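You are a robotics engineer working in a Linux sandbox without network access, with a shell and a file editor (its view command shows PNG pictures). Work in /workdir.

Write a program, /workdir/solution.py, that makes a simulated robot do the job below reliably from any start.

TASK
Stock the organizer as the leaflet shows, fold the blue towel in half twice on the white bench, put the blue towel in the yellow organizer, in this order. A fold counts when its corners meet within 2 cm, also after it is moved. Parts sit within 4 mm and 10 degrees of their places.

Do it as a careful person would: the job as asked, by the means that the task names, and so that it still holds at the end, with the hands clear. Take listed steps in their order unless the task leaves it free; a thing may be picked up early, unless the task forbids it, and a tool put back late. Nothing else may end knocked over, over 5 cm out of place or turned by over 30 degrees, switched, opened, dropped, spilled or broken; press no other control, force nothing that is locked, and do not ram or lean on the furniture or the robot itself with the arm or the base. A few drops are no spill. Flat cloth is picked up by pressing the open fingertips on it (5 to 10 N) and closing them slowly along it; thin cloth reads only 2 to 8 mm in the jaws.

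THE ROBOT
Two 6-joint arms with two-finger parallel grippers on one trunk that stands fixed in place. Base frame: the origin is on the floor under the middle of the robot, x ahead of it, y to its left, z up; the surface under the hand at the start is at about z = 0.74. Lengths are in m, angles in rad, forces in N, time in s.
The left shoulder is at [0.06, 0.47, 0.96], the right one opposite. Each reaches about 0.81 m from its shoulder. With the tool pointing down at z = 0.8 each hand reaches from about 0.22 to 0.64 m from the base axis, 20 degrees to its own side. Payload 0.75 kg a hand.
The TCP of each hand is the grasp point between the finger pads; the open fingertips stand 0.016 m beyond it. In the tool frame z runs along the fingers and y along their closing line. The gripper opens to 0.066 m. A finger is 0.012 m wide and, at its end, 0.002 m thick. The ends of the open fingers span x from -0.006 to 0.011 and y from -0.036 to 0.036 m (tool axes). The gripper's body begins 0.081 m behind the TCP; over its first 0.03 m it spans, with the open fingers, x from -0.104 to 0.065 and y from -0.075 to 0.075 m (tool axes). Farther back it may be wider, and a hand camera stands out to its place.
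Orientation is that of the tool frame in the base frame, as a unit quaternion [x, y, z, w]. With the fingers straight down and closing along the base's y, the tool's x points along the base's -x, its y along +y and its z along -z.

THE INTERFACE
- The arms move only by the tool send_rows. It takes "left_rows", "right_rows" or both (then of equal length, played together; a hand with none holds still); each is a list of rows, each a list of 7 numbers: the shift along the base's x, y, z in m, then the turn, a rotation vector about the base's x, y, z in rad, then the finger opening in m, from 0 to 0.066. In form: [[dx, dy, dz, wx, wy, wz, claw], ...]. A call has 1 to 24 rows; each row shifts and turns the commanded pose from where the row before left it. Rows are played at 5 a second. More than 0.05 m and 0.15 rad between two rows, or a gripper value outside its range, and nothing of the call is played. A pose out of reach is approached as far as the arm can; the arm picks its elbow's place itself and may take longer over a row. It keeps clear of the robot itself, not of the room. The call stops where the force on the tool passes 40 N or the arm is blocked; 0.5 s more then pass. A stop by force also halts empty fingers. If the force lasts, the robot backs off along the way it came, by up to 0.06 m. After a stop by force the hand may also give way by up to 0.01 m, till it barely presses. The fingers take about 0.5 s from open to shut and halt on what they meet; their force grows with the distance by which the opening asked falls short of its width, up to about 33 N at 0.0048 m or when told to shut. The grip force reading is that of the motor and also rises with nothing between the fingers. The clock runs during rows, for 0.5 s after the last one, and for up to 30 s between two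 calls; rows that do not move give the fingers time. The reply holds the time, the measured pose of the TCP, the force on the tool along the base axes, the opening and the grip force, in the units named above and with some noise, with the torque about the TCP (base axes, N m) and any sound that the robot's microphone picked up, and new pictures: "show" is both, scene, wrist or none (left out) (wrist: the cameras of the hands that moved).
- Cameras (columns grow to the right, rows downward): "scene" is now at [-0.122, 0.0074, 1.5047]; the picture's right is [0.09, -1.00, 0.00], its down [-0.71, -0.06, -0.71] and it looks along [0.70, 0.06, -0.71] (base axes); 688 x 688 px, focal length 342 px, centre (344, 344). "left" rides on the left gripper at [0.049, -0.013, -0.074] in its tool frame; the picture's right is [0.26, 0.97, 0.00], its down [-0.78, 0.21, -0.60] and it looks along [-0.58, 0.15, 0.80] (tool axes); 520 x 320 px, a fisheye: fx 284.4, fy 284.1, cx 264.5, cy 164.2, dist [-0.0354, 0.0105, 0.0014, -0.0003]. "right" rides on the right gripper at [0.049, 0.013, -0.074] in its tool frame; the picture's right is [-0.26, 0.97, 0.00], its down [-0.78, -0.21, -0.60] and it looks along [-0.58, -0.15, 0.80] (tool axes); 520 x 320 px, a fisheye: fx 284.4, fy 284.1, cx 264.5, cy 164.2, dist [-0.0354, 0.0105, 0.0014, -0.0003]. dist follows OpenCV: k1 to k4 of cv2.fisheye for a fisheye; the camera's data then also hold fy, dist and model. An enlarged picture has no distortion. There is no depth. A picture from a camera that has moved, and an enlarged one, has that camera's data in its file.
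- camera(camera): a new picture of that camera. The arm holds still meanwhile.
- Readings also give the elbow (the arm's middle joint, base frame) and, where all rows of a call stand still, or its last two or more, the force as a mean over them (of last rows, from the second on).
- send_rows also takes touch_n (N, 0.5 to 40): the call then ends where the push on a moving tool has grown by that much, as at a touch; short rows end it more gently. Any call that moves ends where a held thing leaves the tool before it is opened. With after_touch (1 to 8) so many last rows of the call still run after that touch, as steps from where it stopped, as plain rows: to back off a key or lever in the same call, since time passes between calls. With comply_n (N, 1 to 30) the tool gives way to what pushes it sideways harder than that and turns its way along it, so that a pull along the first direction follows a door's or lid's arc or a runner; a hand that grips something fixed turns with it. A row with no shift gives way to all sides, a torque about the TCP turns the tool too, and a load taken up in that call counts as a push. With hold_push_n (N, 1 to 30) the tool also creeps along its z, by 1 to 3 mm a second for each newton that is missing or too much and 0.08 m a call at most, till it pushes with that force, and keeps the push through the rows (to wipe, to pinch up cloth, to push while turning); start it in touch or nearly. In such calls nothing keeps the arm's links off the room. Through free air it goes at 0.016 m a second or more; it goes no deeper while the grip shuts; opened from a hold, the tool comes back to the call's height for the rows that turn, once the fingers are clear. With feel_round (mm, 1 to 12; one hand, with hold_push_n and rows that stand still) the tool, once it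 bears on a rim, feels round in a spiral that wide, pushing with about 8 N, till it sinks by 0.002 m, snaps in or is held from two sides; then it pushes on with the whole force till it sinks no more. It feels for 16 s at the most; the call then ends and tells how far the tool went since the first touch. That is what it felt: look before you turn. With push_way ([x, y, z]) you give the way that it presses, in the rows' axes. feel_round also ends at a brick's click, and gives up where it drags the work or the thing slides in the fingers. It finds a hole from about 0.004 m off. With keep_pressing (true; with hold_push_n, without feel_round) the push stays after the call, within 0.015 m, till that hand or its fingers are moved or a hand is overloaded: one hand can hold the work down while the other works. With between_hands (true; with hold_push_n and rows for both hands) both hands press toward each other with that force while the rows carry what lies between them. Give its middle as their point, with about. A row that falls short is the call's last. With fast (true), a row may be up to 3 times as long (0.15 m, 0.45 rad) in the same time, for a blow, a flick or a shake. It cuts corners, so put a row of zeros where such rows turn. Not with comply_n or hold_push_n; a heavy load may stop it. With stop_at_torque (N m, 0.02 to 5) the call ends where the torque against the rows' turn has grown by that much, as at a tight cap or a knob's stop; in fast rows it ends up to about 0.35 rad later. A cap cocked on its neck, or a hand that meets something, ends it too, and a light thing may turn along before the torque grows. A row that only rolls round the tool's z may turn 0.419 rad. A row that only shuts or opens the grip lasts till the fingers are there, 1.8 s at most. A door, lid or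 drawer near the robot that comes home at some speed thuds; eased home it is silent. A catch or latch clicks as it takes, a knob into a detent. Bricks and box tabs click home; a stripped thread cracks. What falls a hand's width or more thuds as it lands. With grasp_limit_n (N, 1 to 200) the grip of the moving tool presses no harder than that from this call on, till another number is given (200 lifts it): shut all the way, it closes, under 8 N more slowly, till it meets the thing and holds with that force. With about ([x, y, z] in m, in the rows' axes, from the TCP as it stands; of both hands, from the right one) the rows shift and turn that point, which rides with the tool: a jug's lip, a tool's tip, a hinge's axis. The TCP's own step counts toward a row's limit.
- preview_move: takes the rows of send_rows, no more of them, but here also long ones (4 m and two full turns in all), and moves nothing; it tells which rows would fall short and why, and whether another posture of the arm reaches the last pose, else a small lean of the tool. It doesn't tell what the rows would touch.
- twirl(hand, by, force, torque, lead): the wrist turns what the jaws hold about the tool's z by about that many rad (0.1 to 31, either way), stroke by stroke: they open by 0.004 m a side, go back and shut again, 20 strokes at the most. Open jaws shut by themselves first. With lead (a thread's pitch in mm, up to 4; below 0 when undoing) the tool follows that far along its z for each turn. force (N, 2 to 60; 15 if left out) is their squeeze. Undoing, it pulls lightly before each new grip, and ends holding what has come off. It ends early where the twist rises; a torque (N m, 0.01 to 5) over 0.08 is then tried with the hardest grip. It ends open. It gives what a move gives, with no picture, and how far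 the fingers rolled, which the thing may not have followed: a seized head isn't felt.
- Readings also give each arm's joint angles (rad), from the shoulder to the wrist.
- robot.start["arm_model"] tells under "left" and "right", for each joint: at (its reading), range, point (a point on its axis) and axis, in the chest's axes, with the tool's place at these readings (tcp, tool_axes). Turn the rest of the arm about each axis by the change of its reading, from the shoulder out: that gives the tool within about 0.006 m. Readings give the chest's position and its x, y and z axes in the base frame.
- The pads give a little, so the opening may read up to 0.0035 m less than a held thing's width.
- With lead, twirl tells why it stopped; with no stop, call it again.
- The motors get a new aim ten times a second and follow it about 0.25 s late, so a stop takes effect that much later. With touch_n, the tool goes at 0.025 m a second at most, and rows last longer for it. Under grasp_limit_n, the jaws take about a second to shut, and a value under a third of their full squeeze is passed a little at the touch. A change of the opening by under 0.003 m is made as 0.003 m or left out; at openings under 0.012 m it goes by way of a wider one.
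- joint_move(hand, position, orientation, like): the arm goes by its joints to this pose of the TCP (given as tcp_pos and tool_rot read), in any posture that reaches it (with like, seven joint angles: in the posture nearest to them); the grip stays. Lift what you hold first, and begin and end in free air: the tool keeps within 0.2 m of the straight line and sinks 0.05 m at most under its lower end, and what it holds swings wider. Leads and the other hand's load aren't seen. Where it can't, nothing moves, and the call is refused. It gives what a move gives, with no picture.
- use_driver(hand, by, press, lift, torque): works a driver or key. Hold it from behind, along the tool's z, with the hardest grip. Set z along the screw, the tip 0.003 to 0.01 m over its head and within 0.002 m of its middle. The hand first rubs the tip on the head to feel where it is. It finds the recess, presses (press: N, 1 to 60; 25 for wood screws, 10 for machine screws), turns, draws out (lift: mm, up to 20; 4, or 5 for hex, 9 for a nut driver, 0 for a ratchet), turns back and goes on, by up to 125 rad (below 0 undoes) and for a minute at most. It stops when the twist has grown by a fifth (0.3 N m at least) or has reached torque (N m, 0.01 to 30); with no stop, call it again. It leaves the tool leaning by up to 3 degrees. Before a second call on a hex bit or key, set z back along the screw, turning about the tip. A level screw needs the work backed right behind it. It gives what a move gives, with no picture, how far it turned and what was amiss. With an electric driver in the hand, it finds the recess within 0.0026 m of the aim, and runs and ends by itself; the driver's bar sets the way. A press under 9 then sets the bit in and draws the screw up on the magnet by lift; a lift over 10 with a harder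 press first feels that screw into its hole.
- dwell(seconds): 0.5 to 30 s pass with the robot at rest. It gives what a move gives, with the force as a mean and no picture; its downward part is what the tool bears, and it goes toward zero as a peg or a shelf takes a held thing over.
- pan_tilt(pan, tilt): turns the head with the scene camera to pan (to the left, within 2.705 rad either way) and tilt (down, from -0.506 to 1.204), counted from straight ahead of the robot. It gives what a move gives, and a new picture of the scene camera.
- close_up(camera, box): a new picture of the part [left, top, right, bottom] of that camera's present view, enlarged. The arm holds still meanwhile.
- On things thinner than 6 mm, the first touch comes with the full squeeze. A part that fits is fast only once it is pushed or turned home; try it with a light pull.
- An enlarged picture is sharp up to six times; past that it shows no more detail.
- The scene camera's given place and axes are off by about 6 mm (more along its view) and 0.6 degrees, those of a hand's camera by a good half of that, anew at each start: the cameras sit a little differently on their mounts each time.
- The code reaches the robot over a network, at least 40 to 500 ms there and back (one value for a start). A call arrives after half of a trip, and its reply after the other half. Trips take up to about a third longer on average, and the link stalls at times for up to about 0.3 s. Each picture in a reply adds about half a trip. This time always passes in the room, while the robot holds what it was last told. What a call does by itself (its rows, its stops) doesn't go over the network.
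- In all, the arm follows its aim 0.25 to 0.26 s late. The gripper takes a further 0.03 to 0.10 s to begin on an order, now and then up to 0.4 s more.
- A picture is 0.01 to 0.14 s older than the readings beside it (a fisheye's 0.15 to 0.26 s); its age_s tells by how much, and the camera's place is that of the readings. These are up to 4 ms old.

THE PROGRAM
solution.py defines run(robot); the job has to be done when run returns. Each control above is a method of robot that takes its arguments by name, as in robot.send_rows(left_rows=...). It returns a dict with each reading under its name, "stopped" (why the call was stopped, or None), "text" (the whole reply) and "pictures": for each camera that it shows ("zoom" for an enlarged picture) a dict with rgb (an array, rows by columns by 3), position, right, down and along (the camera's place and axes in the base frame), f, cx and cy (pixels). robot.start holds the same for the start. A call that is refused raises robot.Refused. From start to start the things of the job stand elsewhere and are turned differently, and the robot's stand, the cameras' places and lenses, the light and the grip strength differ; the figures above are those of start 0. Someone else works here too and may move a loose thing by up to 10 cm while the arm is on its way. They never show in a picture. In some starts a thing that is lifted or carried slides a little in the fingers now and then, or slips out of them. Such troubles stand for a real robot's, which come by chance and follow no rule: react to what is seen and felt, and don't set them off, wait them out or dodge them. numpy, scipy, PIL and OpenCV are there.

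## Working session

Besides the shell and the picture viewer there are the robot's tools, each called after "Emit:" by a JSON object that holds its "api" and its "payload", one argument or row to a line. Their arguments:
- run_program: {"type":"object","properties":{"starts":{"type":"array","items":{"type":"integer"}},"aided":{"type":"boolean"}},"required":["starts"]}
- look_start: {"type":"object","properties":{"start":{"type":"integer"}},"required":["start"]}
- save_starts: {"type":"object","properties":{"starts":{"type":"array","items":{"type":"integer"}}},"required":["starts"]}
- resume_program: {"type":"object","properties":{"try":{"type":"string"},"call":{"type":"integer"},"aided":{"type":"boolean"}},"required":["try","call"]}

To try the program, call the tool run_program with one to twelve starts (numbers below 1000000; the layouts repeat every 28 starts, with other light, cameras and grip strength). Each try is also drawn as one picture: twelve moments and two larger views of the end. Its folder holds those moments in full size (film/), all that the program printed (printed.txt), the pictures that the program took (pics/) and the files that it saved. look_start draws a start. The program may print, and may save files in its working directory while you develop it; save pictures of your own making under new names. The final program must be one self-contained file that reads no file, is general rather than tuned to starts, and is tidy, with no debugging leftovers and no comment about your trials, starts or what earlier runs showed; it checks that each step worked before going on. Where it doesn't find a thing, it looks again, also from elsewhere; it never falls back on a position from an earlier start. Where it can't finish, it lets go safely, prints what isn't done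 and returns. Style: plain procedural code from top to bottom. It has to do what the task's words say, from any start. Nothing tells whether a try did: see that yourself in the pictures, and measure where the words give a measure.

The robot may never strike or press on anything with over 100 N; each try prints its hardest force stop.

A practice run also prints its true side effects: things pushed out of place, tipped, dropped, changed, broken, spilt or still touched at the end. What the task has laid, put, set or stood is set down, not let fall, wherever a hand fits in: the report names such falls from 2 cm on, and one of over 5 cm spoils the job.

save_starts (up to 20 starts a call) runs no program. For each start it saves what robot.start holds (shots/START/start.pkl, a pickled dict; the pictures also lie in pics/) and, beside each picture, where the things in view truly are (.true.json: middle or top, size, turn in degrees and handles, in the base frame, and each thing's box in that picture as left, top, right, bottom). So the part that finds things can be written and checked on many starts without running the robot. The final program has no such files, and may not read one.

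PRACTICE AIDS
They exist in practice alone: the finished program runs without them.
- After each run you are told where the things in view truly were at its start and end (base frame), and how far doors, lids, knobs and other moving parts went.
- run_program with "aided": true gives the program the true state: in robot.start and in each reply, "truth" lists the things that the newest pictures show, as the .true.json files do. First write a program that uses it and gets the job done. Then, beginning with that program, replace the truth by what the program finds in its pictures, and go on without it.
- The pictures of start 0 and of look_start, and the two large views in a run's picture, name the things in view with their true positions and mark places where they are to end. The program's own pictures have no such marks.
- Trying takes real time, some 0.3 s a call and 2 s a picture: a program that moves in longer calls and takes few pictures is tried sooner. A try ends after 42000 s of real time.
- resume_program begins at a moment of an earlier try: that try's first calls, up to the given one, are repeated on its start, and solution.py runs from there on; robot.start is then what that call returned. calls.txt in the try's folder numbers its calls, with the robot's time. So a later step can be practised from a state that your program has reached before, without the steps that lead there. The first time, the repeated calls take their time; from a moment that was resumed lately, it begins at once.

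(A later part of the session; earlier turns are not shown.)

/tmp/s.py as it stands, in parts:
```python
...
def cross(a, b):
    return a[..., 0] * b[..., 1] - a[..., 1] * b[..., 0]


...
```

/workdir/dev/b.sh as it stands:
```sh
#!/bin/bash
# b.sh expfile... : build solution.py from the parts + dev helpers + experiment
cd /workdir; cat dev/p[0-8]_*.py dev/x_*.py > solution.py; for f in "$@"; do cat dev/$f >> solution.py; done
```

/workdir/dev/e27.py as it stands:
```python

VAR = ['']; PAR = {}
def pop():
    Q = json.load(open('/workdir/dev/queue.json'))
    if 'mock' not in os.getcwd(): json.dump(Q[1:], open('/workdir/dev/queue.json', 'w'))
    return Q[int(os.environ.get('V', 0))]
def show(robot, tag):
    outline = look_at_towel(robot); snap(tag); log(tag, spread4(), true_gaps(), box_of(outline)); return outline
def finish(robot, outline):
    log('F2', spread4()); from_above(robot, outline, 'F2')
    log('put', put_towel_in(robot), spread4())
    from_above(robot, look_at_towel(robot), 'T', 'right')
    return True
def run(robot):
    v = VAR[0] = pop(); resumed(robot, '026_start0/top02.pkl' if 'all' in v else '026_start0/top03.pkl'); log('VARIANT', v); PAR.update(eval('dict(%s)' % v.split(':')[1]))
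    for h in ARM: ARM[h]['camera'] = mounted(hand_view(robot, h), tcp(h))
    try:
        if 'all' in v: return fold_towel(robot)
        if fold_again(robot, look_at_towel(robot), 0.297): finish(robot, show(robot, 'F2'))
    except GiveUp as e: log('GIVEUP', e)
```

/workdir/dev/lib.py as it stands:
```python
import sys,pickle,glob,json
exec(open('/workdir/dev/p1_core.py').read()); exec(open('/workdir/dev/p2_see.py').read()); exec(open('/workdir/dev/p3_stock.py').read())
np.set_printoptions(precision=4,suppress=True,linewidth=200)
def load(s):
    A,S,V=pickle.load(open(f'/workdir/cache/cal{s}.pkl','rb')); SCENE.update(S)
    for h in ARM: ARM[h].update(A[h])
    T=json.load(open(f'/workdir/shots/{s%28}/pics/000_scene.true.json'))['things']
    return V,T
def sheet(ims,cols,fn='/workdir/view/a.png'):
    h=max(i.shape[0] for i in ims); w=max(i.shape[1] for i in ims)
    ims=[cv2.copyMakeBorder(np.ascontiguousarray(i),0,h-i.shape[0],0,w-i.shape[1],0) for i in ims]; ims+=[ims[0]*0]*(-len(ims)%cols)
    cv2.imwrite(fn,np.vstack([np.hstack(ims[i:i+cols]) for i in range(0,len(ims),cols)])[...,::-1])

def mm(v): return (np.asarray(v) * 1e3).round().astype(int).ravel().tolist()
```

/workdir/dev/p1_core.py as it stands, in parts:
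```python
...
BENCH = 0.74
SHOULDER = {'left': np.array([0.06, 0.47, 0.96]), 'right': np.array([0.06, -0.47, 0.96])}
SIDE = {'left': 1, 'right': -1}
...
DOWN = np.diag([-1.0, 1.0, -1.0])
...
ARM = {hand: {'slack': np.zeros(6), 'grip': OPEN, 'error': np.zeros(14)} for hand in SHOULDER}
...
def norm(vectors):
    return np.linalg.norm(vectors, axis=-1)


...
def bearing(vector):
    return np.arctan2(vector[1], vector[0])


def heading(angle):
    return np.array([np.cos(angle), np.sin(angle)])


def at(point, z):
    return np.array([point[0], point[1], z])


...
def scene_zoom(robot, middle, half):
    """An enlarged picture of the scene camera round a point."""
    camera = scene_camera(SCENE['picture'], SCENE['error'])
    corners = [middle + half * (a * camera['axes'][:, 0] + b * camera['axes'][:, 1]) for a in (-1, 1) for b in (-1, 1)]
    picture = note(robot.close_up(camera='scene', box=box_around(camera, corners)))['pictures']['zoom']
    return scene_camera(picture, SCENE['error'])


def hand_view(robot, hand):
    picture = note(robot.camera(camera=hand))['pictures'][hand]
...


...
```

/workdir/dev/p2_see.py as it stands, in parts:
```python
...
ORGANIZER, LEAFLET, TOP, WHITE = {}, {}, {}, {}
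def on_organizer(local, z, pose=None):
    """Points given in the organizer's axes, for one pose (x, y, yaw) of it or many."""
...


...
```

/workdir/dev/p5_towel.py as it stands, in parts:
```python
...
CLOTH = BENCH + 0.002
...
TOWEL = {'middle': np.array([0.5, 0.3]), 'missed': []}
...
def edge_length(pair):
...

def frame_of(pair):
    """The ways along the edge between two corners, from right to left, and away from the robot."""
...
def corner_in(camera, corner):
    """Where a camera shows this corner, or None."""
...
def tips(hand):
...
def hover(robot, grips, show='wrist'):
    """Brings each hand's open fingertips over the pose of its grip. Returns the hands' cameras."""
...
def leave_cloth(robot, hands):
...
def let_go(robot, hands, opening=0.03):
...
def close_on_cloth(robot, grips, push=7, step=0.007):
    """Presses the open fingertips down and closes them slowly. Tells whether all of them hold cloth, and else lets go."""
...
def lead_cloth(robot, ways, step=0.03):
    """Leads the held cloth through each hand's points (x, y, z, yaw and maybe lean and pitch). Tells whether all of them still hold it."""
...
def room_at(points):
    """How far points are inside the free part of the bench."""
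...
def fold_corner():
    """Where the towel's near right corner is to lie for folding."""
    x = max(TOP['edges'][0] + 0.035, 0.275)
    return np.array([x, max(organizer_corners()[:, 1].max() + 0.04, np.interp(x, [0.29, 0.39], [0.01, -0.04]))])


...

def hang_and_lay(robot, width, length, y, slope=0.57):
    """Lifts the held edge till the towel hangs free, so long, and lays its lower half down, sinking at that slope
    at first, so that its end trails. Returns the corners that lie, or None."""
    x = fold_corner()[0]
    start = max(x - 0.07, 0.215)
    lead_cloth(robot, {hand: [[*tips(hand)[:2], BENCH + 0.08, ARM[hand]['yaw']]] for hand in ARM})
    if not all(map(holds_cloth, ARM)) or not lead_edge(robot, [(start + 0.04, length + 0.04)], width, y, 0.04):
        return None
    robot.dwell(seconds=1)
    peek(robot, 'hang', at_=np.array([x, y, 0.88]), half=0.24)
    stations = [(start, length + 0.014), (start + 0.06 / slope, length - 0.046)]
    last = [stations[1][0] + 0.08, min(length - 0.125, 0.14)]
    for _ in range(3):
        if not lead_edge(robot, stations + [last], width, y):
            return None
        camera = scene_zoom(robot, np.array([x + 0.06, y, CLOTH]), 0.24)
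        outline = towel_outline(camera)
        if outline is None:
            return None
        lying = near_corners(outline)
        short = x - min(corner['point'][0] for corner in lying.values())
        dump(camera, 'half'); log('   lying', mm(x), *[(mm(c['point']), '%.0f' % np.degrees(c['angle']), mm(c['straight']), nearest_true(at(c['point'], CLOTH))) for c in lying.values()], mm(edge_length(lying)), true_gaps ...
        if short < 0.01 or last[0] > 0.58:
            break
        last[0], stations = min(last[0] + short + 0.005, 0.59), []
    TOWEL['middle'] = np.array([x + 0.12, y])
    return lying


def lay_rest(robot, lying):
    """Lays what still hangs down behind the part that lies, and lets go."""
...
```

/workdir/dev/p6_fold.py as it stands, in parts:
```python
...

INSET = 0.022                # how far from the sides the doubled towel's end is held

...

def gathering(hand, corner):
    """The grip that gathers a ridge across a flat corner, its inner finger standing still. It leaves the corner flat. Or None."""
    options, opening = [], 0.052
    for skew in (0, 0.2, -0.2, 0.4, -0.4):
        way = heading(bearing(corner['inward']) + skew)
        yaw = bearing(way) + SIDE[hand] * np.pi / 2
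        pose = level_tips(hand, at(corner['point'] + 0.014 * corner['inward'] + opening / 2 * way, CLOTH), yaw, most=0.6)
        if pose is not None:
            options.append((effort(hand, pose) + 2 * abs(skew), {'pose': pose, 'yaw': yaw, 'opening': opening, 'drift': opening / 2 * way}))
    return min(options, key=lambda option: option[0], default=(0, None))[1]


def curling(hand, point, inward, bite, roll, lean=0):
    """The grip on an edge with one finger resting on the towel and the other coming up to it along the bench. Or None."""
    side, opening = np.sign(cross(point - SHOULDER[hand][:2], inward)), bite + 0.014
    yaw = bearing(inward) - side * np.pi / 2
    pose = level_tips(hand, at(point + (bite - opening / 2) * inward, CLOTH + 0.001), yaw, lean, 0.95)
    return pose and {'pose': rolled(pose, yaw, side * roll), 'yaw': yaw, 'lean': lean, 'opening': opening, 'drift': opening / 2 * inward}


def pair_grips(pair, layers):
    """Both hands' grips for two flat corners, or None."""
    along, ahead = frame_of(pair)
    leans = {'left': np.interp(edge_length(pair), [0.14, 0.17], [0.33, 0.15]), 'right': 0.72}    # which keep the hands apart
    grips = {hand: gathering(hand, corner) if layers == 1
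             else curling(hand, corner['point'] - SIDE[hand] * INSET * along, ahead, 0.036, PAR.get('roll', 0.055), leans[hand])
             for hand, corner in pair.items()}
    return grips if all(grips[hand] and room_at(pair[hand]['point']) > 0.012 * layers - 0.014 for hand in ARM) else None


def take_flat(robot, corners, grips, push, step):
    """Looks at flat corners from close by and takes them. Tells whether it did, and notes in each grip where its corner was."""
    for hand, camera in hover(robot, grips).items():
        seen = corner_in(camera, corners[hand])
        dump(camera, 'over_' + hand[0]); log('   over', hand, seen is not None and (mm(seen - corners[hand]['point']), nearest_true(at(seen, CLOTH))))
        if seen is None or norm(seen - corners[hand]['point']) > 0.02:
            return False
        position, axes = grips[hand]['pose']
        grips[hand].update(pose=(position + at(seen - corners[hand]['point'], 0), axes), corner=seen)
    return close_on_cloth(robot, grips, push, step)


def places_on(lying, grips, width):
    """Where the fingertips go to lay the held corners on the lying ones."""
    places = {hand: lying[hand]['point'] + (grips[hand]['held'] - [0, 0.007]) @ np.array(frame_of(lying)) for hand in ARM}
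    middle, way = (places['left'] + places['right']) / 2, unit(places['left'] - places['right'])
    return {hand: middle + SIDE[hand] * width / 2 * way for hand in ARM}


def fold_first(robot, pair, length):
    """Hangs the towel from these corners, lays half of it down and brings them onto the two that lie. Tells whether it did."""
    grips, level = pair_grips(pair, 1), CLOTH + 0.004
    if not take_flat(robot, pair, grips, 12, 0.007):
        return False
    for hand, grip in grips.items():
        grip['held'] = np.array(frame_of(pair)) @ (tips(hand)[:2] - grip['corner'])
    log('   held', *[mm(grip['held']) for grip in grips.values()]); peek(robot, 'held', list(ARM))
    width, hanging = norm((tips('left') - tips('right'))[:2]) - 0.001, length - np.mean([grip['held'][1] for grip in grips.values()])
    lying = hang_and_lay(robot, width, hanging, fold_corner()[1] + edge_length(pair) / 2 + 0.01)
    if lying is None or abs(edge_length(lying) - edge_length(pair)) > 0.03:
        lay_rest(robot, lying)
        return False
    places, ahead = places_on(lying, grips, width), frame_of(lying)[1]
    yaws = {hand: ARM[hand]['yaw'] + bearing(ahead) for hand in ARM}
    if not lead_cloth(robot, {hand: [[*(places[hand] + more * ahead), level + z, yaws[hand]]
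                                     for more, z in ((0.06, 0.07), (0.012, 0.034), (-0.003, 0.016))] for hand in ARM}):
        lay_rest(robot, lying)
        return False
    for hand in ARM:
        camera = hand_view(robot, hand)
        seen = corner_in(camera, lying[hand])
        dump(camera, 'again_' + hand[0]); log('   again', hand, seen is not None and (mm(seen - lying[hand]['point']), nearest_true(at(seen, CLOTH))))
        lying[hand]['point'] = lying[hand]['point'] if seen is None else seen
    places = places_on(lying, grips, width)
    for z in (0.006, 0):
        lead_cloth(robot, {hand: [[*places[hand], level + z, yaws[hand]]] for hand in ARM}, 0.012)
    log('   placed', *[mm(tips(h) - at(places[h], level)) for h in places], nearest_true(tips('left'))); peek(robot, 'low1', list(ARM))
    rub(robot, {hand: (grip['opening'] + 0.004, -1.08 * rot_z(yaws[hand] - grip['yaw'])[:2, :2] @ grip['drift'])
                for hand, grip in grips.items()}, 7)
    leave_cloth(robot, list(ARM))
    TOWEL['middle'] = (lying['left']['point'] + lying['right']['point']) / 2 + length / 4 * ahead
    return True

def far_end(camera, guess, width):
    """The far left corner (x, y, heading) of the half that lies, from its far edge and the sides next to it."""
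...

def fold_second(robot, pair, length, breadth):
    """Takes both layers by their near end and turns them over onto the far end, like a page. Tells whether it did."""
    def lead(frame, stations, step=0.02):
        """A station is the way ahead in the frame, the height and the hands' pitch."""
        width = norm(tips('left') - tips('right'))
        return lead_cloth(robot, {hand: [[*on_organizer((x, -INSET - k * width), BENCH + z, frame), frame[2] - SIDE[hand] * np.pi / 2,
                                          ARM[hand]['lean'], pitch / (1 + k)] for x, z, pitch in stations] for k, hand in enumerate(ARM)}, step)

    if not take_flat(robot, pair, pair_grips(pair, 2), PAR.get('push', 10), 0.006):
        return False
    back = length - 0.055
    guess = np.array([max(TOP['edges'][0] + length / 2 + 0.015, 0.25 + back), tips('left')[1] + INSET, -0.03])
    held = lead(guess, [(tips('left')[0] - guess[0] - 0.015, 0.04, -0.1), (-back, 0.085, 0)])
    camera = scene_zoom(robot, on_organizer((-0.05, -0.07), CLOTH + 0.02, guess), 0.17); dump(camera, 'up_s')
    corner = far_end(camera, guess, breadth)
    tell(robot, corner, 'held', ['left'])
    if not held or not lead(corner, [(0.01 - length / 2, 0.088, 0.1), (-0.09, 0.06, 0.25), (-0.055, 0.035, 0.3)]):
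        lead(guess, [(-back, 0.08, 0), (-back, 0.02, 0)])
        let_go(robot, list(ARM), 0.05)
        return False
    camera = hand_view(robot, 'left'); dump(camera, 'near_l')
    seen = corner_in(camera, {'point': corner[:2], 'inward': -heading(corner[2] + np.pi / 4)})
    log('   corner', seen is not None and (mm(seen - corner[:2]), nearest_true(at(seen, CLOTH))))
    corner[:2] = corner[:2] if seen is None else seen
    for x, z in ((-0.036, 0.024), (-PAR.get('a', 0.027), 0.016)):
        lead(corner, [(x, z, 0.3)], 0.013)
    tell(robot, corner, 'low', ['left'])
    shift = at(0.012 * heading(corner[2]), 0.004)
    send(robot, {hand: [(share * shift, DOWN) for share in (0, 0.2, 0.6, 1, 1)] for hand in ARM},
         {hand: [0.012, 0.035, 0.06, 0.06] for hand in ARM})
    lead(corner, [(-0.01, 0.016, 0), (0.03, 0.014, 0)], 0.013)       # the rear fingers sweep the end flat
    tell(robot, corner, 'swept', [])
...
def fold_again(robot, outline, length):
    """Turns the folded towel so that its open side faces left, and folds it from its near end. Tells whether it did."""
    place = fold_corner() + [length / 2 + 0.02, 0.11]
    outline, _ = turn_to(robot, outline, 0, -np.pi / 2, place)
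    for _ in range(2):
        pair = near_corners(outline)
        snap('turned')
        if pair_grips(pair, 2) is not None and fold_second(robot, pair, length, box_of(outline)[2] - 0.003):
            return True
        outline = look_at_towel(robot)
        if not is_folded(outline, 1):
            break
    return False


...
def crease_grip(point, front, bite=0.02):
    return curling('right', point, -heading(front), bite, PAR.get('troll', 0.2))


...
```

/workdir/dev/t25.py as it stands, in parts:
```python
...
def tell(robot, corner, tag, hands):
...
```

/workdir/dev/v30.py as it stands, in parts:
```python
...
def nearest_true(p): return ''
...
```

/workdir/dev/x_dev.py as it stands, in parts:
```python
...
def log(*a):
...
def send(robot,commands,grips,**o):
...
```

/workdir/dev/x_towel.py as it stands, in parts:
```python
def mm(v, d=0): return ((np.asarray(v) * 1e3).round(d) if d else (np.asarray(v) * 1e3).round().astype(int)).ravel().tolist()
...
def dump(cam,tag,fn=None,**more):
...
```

View /workdir/view/a.png

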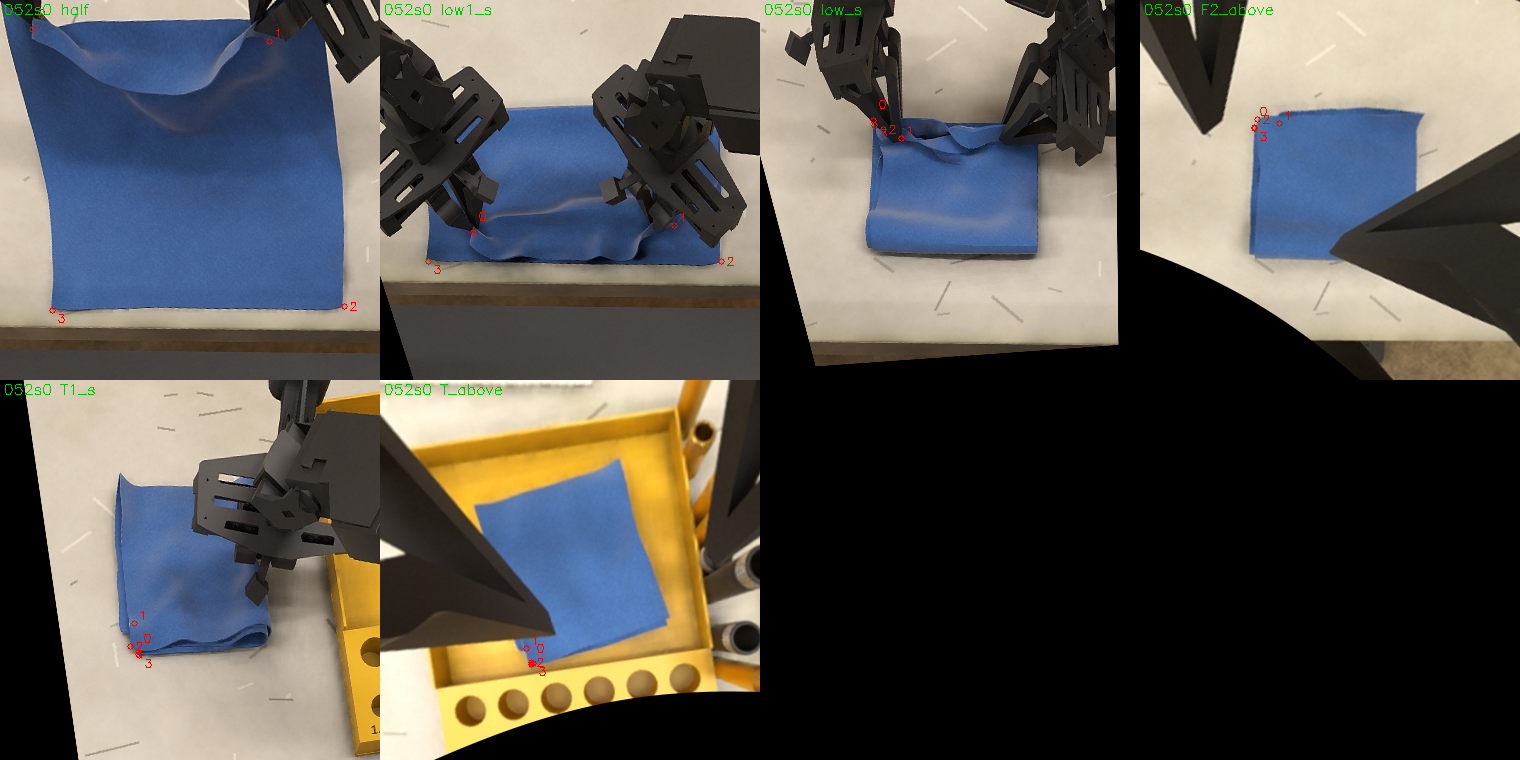

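```bash
cd /workdir; awk '/^def lay_rest/,0' dev/p5_towel.py; awk '/^def near_corners/,/^def frame_of/' dev/p5_towel.py;  awk '/^def box_of/,/^def corner_in/' dev/p5_towel.py
```

```text
def lay_rest(robot, lying):
    """Lays what still hangs down behind the part that lies, and lets go."""
    for hand in ARM:
        if 'tip' in ARM[hand] and not holds_cloth(hand):
            let_go(robot, [hand])
    hands = [hand for hand in ARM if 'tip' in ARM[hand]]
    if len(hands) == 1:
        stand_aside(robot)
        hang_out(robot, hands[0])
    elif hands:
        x = min((fold_corner()[0] if lying is None else lying['right']['point'][0]) + 0.19, 0.6)
        lead_cloth(robot, {hand: [[x + more, tips(hand)[1], BENCH + z, ARM[hand]['yaw']] for more, z in ((-0.03, 0.08), (0, 0.02))]
                           for hand in hands})
        let_go(robot, hands)


def spread_towel(robot, pair):
    """Hangs the towel from two corners and lays it down, so that its other two lie flat in front of the robot."""
    if not take_corner(robot, 'right', pair['right'], turn_for(pair)):
        return False
    if not take_corner(robot, 'left', pair['left'], turn_for(pair)):
        smooth_out(robot, ['right'])
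        return False
    width = np.clip(norm(tips('left') - tips('right')) - 0.004, 0.24, 0.3)
    lay_rest(robot, hang_and_lay(robot, width, 0.3 if width > 0.285 else 0.315, fold_corner()[1] + 0.02 + width / 2))
    return True
def near_corners(outline):
    """The right and the left corner on the side of the robot, with their middle lines squared to the edge between them."""
    corners = outline_corners(outline)
    pair = {hand: dict(min(corners, key=lambda corner: corner['point'] @ [1, -SIDE[hand]])) for hand in ARM}
    edge = bearing(pair['left']['point'] - pair['right']['point'])
    for hand, corner in pair.items():
        corner['inward'] = heading(edge - np.pi / 2 - SIDE[hand] * np.pi / 4)
    return pair


def edge_length(pair):
    return norm(pair['left']['point'] - pair['right']['point'])


def frame_of(pair):
def box_of(outline):
    """The smallest box round an outline: its middle, its long and short side and the long one's heading."""
    middle, (a, b), angle = cv2.minAreaRect(outline.astype(np.float32))
    return np.array(middle), max(a, b), min(a, b), np.radians(angle) + np.pi / 2 * (b > a)


def look_at_towel(robot):
    """The towel's outline in the scene camera's view."""
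    stand_aside(robot)
    middle = at(TOWEL['middle'], CLOTH)
    for half in (0.25, 0.36, 0.6, 0.3):
        camera = scene_zoom(robot, middle, half)
        outline = towel_outline(camera)
        if outline is not None:
            middle = at(centre_of(outline), CLOTH)
            pixels = project(camera, np.column_stack([outline, np.full(len(outline), CLOTH)]))
            if pixels.min() > 4 and (pixels.max(0) < np.subtract(camera['rgb'].shape[1::-1], 5)).all():
                TOWEL['middle'] = middle[:2]
                TOWEL['camera'] = camera  #dev
                learn_offset(outline)  #dev
                return outline
    raise GiveUp('the towel is not to be seen')


def corner_in(camera, corner):
```

```bash
cd /workdir; cp dev/p6_fold.py dev/old_p6_052.py; python3 - <<'EOF'
import re
s=open('dev/p6_fold.py').read()
def cut(name, new):
    global s
    m=re.search(r'^def %s\(.*?(?=^def |^# ----|\Z)'%name, s, re.S|re.M); s=s[:m.start()]+new+s[m.end():]
cut('gathering','')
s=s.replace("# how far from the sides the doubled towel's end is held","# how far from its sides the towel's end is held")
cut('pair_grips','''def pair_grips(pair, layers):
    """Both hands' grips for the end between two flat corners, or None."""
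    along, ahead = frame_of(pair)
    leans = {'left': np.interp(edge_length(pair), [0.14, 0.17, 0.2], [0.33, 0.15, 0]),      # which keep the hands apart
             'right': np.interp(edge_length(pair), [0.2, 0.27], [0.72, 0])}
    grips = {hand: curling(hand, corner['point'] - SIDE[hand] * INSET * along, ahead, 0.036, 0.027 * layers, leans[hand])
             for hand, corner in pair.items()}
    return grips if all(grips[hand] and room_at(pair[hand]['point']) > 0.012 for hand in ARM) else None


''')
cut('take_flat','''def take_end(robot, pair, layers):
    """Looks at two flat corners from close by and takes the end between them. Tells whether it did."""
    for hand, camera in hover(robot, pair_grips(pair, layers)).items():
        seen = corner_in(camera, pair[hand])
        dump(camera, 'over_' + hand[0]); log('   over', hand, seen is not None and (mm(seen - pair[hand]['point']), nearest_true(at(seen, CLOTH))))
        if seen is None or norm(seen - pair[hand]['point']) > 0.02:
            return False
        pair[hand]['point'] = seen
    grips = pair_grips(pair, layers)
    return grips is not None and close_on_cloth(robot, grips, PAR.get('push', 10), 0.006)


def lead_end(robot, frame, stations, step=0.02):
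    """Leads the held end through stations: the way ahead of a left corner (x, y, heading), the height and the hands' pitch."""
    width = norm(tips('left') - tips('right'))
    return lead_cloth(robot, {hand: [[*on_organizer((x, -INSET - k * width), BENCH + z, frame), frame[2] - SIDE[hand] * np.pi / 2,
                                      ARM[hand]['lean'], pitch / (1 + k)] for x, z, pitch in stations]
                              for k, hand in enumerate(ARM)}, step)


def lay_end(robot, frame, way, level, pitch):
    """Lowers the held end, going ahead or back, lets it fall on the end that lies and sweeps it flat with the trailing fingers."""
    for short, z in ((0.036, 0.008), (PAR.get('a', 0.027), 0)):
        lead_end(robot, frame, [(-way * short, level + z, pitch)], 0.013)
    tell(robot, frame, 'low%d' % (1 + (way > 0)), list(ARM) if way < 0 else ['left'])
    shift = at(0.012 * way * heading(frame[2]), 0.004)
    send(robot, {hand: [(share * shift, DOWN) for share in (0, 0.2, 0.6, 1, 1)] for hand in ARM},
         {hand: [0.012, 0.035, 0.05, 0.05] for hand in ARM})
    lead_end(robot, frame, [(-0.01 * way, level, 0), (0.022 * way, level - 0.002, 0)], 0.013)
    leave_cloth(robot, list(ARM))


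''')
cut('places_on','')
cut('fold_first','''def fold_first(robot, pair, length):
    """Hangs the towel from this end, lays half of it down and brings the end onto the one that lies. Tells whether it did."""
    def frame():
        middle, (along, ahead) = (lying['left']['point'] + lying['right']['point']) / 2, frame_of(lying)
        return np.r_[middle + (width / 2 + INSET) * along, bearing(ahead)]

    if not take_end(robot, pair, 1):
        return False
    width = norm((tips('left') - tips('right'))[:2])
    lying = hang_and_lay(robot, width, length - 0.018, fold_corner()[1] + edge_length(pair) / 2 + 0.01)
    width = norm((tips('left') - tips('right'))[:2])
    if (lying is None or abs(edge_length(lying) - edge_length(pair)) > 0.03
            or not lead_end(robot, frame(), [(0.1, 0.065, -0.15), (0.055, 0.032, -0.15)])):
        lay_rest(robot, lying)
        return False
    for hand in ARM:
        camera = hand_view(robot, hand)
        seen = corner_in(camera, lying[hand])
        dump(camera, 'again_' + hand[0]); log('   again', hand, seen is not None and (mm(seen - lying[hand]['point']), nearest_true(at(seen, CLOTH))))
        lying[hand]['point'] = lying[hand]['point'] if seen is None else seen
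    lay_end(robot, frame(), -1, 0.013, -0.15)
    TOWEL['middle'] = on_organizer((length / 4, -edge_length(lying) / 2), 0, frame())[:2]
    return True


''')
cut('fold_second','''def fold_second(robot, pair, length, breadth):
    """Takes both layers by their near end and turns them over onto the far end, like a page. Tells whether it did."""
    if not take_end(robot, pair, 2):
        return False
    back = length - 0.055
    guess = np.array([max(TOP['edges'][0] + length / 2 + 0.015, 0.25 + back), tips('left')[1] + INSET, -0.03])
    held = lead_end(robot, guess, [(tips('left')[0] - guess[0] - 0.015, 0.04, -0.1), (-back, 0.085, 0)])
    camera = scene_zoom(robot, on_organizer((-0.05, -0.07), CLOTH + 0.02, guess), 0.17); dump(camera, 'up_s')
    corner = far_end(camera, guess, breadth)
    tell(robot, corner, 'held', ['left'])
    if not held or not lead_end(robot, corner, [(0.01 - length / 2, 0.088, 0.1), (-0.09, 0.06, 0.25), (-0.055, 0.035, 0.3)]):
        lead_end(robot, guess, [(-back, 0.08, 0), (-back, 0.02, 0)])
        let_go(robot, list(ARM), 0.05)
        return False
    camera = hand_view(robot, 'left'); dump(camera, 'near_l')
    seen = corner_in(camera, {'point': corner[:2], 'inward': -heading(corner[2] + np.pi / 4)})
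    log('   corner', seen is not None and (mm(seen - corner[:2]), nearest_true(at(seen, CLOTH))))
    corner[:2] = corner[:2] if seen is None else seen
    lay_end(robot, corner, 1, 0.016, 0.3)
    TOWEL['middle'] = on_organizer((-length / 4, -breadth / 2), 0, corner)[:2]
    return True


''')
s=s.replace("place = fold_corner() + [length / 2 + 0.02, 0.11]","place = fold_corner() + [length / 2 + 0.005, 0.11]")
open('dev/p6_fold.py','w').write(s)
s=open('dev/p5_towel.py').read()
s=s.replace("x = max(TOP['edges'][0] + 0.035, 0.275)","x = max(TOP['edges'][0] + 0.04, 0.3)").replace("np.interp(x, [0.29, 0.39], [0.01, -0.04])","np.interp(x, [0.3, 0.4], [0.01, -0.04])")
s=s.replace('''def hang_and_lay(robot, width, length, y, slope=0.57):
    """Lifts the held edge till the towel hangs free, so long, and lays its lower half down, sinking at that slope
    at first, so that its end trails. Returns the corners that lie, or None."""''','''def hang_and_lay(robot, width, length, y):
    """Lifts the held edge till the towel hangs free, so long, and lays its lower half down so that its end trails.
    Returns the corners that lie, or None."""''').replace("(start + 0.06 / slope, length - 0.046)","(start + 0.105, length - 0.046)")
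open('dev/p5_towel.py','w').write(s)
EOF
dev/b.sh e27.py t25.py; V=0 python3 dev/mock.py 0 2>&1 | tail -5; cut -c1-200 /tmp/mock/999_start0/log.txt | grep -E "POSE|REACH|STOP|lying|FOLD" | tail -n 12;  dev/b.sh e27.py
```

```text
mock ok: calls 78 sim s 133 pics 29
22    lying [300] ([310, 300], '90', [292, 160], 'c1[102,-15,22]') ([310, 0], '90', [160, 292], 'c1[102,285,22]') [300] 
27   POSE low1 (array([ 0.15,  0.  , -0.99]), np.float64(0.15), array([0.22, 0.45, 0.7 ])) (array([ 0.1 ,  0.04, -0.99]), np.float64(-0.1), array([-0.07,  1.11, -0.45]))
36 FOLD1  (array([0.395, 0.15 ]), 0.30000001192092896, 0.16999998688697815, np.float64(1.5707963267948966)) True
68   POSE held (array([-0.01, -0.15, -0.99]), np.float64(-0.0), array([-0.16,  0.67,  0.79])) (array([ 0.02,  0.66, -0.75]), np.float64(0.0), array([ 0.95,  0.32, -1.23]))
73   POSE low2 (array([-0.28, -0.16, -0.95]), np.float64(-0.29), array([-0.29,  1.27,  1.16])) (array([-0.05,  0.75, -0.66]), np.float64(0.05), array([ 1.02,  0.76, -1.49]))
83 FOLD2  (array([0.385 , 0.1135]), 0.16699999570846558, 0.15000000596046448, np.float64(1.5707963267948966)) True
```

```bash
cd /workdir; python3 - <<'EOF'
s=open('dev/p6_fold.py').read()
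s=s.replace('''def curling(hand, point, inward, bite, roll, lean=0):
    """The grip on an edge with one finger resting on the towel and the other coming up to it along the bench. Or None."""
    side, opening = np.sign(cross(point - SHOULDER[hand][:2], inward)), bite + 0.014
    yaw = bearing(inward) - side * np.pi / 2''','''def curling(hand, point, inward, side, bite, roll, lean=0):
    """The grip on an edge: the finger on one side rests on the towel, the other comes up to it along the bench. Or None."""
    yaw, opening = bearing(inward) - side * np.pi / 2, bite + 0.014''')
s=s.replace("along, ahead, 0.036, 0.027","along, ahead, SIDE[hand], 0.036, 0.027").replace("-heading(front), bite,","-heading(front), 1, bite,")
open('dev/p6_fold.py','w').write(s)
EOF
echo '["all2:","all3:"]' > dev/queue.json; dev/b.sh e27.py t25.py; V=0 python3 dev/mock.py 0 2>&1 | tail -1; dev/b.sh e27.py
```

```text
mock ok: calls 78 sim s 133 pics 29
```

Emit:
{"api": "resume_program", "payload": {
  "try": "026_start0",
  "call": 61,
  "aided": true
}}

```text
start 0: the program ran to its end; ended at 313 s after 97 calls; force stops 0; side effects: none; picture: runs/053_start0/film.png
truly, at the start (base frame, m): yellow organizer middle [0.462, 0.026, 0.755], turned -81.0 degrees; brass pipe nipple middle [0.318, -0.196, 0.759], turned -177.0 degrees; brass pipe nipple middle [0.632, -0.241, 0.765], turned 127.0 degrees; brass pipe nipple middle [0.553, -0.187, 0.772], turned 106.0 degrees; brass pipe nipple middle [0.576, -0.286, 0.778], turned -31.0 degrees; brass pipe nipple middle [0.661, -0.173, 0.784], turned -54.0 degrees; brass pipe nipple middle [0.438, -0.279, 0.791], turned -87.0 degrees; black pipe nipple middle [0.552, -0.35, 0.759], turned -84.0 degrees; black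 pipe nipple middle [0.343, -0.355, 0.765], turned -179.0 degrees; black pipe nipple middle [0.451, -0.177, 0.772], turned -65.0 degrees; black pipe nipple middle [0.296, -0.277, 0.778], turned 66.0 degrees; black pipe nipple middle [0.35, -0.257, 0.784], turned 119.0 degrees; black pipe nipple middle [0.504, -0.215, 0.791], turned 176.0 degrees; blue towel middle [0.475, 0.37, 0.755], its own corners [[0.439, 0.372, 0.741], [0.402, 0.289, 0.764], [0.508, 0.244, 0.741], [0.585, 0.468, 0.741]], 36% lying open; white bench top [0.595, 0.215, 0.74], turned -90.0 degrees; yellow organizer top [0.516, 0.034, 0.744], turned -81.0 degrees
truly, at the end (base frame, m): yellow organizer middle [0.509, -0.238, 0.755], turned -81.0 degrees; brass pipe nipple middle [0.318, -0.196, 0.759], turned -177.0 degrees; brass pipe nipple middle [0.654, -0.355, 0.765], turned 128.0 degrees; brass pipe nipple middle [0.58, -0.367, 0.772], turned 111.0 degrees; brass pipe nipple middle [0.601, -0.364, 0.778], turned -8.0 degrees; brass pipe nipple middle [0.694, -0.348, 0.784], turned -63.0 degrees; brass pipe nipple middle [0.456, -0.387, 0.791], turned -92.0 degrees; black pipe nipple middle [0.557, -0.373, 0.759], turned -83.0 degrees; black pipe nipple middle [0.341, -0.359, 0.765], turned 176.0 degrees; black pipe nipple middle [0.485, -0.386, 0.772], turned -69.0 degrees; black pipe nipple middle [0.296, -0.277, 0.778], turned 66.0 degrees; black pipe nipple middle [0.374, -0.403, 0.784], turned 113.0 degrees; black pipe nipple middle [0.532, -0.378, 0.791], turned 171.0 degrees; blue towel middle [0.547, -0.238, 0.75], its own corners [[0.453, -0.191, 0.747], [0.453, -0.195, 0.765], [0.459, -0.205, 0.761], [0.455, -0.193, 0.745]], 25% lying open; white bench top [0.595, 0.215, 0.74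], turned -90.0 degrees; yellow organizer top [0.564, -0.229, 0.744], turned -81.0 degrees
```

```bash
cd /workdir; R=$(ls runs|tail -1); grep -vE "^[0-9]+ +(down|TOP|hang) " runs/$R/log.txt|cut -c1-170; python3 dev/tv.py $R 4 380 0 0 0.19 half low1_s F1 turned low2_s F2_above T1_s T_above
```

```text
144 VARIANT all2:
144 LOOK area 0.83 [288] ['96', '91'] [[256, 232], [280, 280]] [282, 25] True
151    over left ([-1, 4], 'c0[-1,-3,-1]')
151    over right ([3, 1], 'c1[-3,-4,-1]')
158     closed ('left', 0.0027, 'c0[-1,19,2]') ('right', 0.0022, 'c1[-19,-14,1]')
167    lying [300] ([266, 294], '91', [280, 160], 'c3[-5,-2,5]') ([272, 4], '99', [136, 280], 'c2[1,-3,-1]') [290] 
169    lying [300] ([266, 295], '91', [280, 148], 'c3[-6,-2,5]') ([272, 5], '100', [160, 280], 'c2[1,-4,-1]') [290] 
171    lying [300] ([267, 294], '91', [280, 112], 'c3[-6,-2,5]') ([275, 5], '100', [184, 280], 'c2[1,-4,-1]') [290] 
174    again left ([0, -2], 'c3[-2,1,5]')
174    again right ([1, 5], 'c2[-2,-10,-1]')
178       low1 [28,-23,13] [28,-265,15] | [24,-5,14] [16,-288,16] [-3,-295,1] [-3,-2,7]
188 FOLD1 1-2[6,3,3] 0-3[9,0,3] (array([0.348, 0.149]), 0.2980000078678131, 0.1680000126361847, np.float64(1.5707963267948966)) True
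200    shoved left [0, -7, -1] [-16, 7, 13] [-14.1   9.6  16.7]
209   TURNED 1-2[2,-6,3] 0-3[1,-11,2] (array([0.4614, 0.1217]), 0.3029920756816864, 0.1676815301179886, np.float64(0.003938694577740299))
214    over left ([0, 7], 'c2[-1,-6,-1]')
214    over right ([3, 8], 'c1[1,135,2]')
222     closed ('left', 0.002, 'c2[-4,11,4]') ('right', 0.0092, 'c1[1,99,23]')
224    far end [474, 216, 51] 30.6 c3[-1,2,-1]
224       held [-223,-14,87] [-231,-109,83] | [-2,3,2] [-224,-7,107] [-271,-7,69] [-1,2,1]
229    corner ([-1, 0], 'c3[0,2,-1]')
231       low2 [-26,-23,16] [-26,-112,17] | [0,4,2] [-21,-14,34] [-102,-56,21] [0,2,1]
242 FOLD2 1-0[3,1,23] 2-0[-5,-2,12] 1-2[8,3,11] 0-3[0,1,1] 1-3[3,2,24] 2-3[-5,-1,13] (array([0.4252, 0.1356]), 0.17586924135684967, 0.1541096270084381, np.float64(1.65879
242 F2 MAX 24
264    shoved left [8, -7, 0] [-10, -20, 1] [-12.6  12.9  18.7]
271   TURNED 1-0[-5,3,22] 2-0[3,-6,12] 1-2[-8,9,10] 0-3[-2,-1,1] 1-3[-7,2,23] 2-3[1,-7,13] (array([ 0.5375, -0.0012]), 0.17637693881988525, 0.1553439348936081, np.float64
281    shoved left [11, -13, 1] [-58, -26, 33] [-4.9  1.9 21.1]
286   TURNED 1-0[-3,4,22] 2-0[0,-5,12] 1-2[-3,9,10] 0-3[-2,0,1] 1-3[-5,4,23] 2-3[-2,-5,13] (array([0.5266, 0.0155]), 0.17753398418426514, 0.15121765434741974, np.float64(
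291    crease -0.0015000000000000221
297     closed ('right', 0.003, 'c2[-86,114,7]')
297    T1 [446, 84, 742, 442, 87, 764, 446, 79, 754, 448, 84, 741] [0.003] 1-0[-4,3,22] 2-0[0,-5,12] 1-2[-4,8,10] 0-3[-2,0,1] 1-3[-6,3,23] 2-3[-2,-5,13]
302    T3 [464, -195, 747, 468, -198, 767, 472, -208, 762, 465, -197, 745] [0.0027] 1-0[4,-3,20] 2-0[8,-13,15] 1-2[-4,10,5] 0-3[-1,2,2] 1-3[3,-1,22] 2-3[7,-11,17]
309 PUT 1-0[0,-4,18] 2-0[6,-14,14] 1-2[-6,10,4] 0-3[-2,2,2] 1-3[-2,-2,20] 2-3[4,-12,16] (array([ 0.562 , -0.2473]), 0.16616404056549072, 0.15110984444618225, np.float64(0
309 put True MAX 20
```

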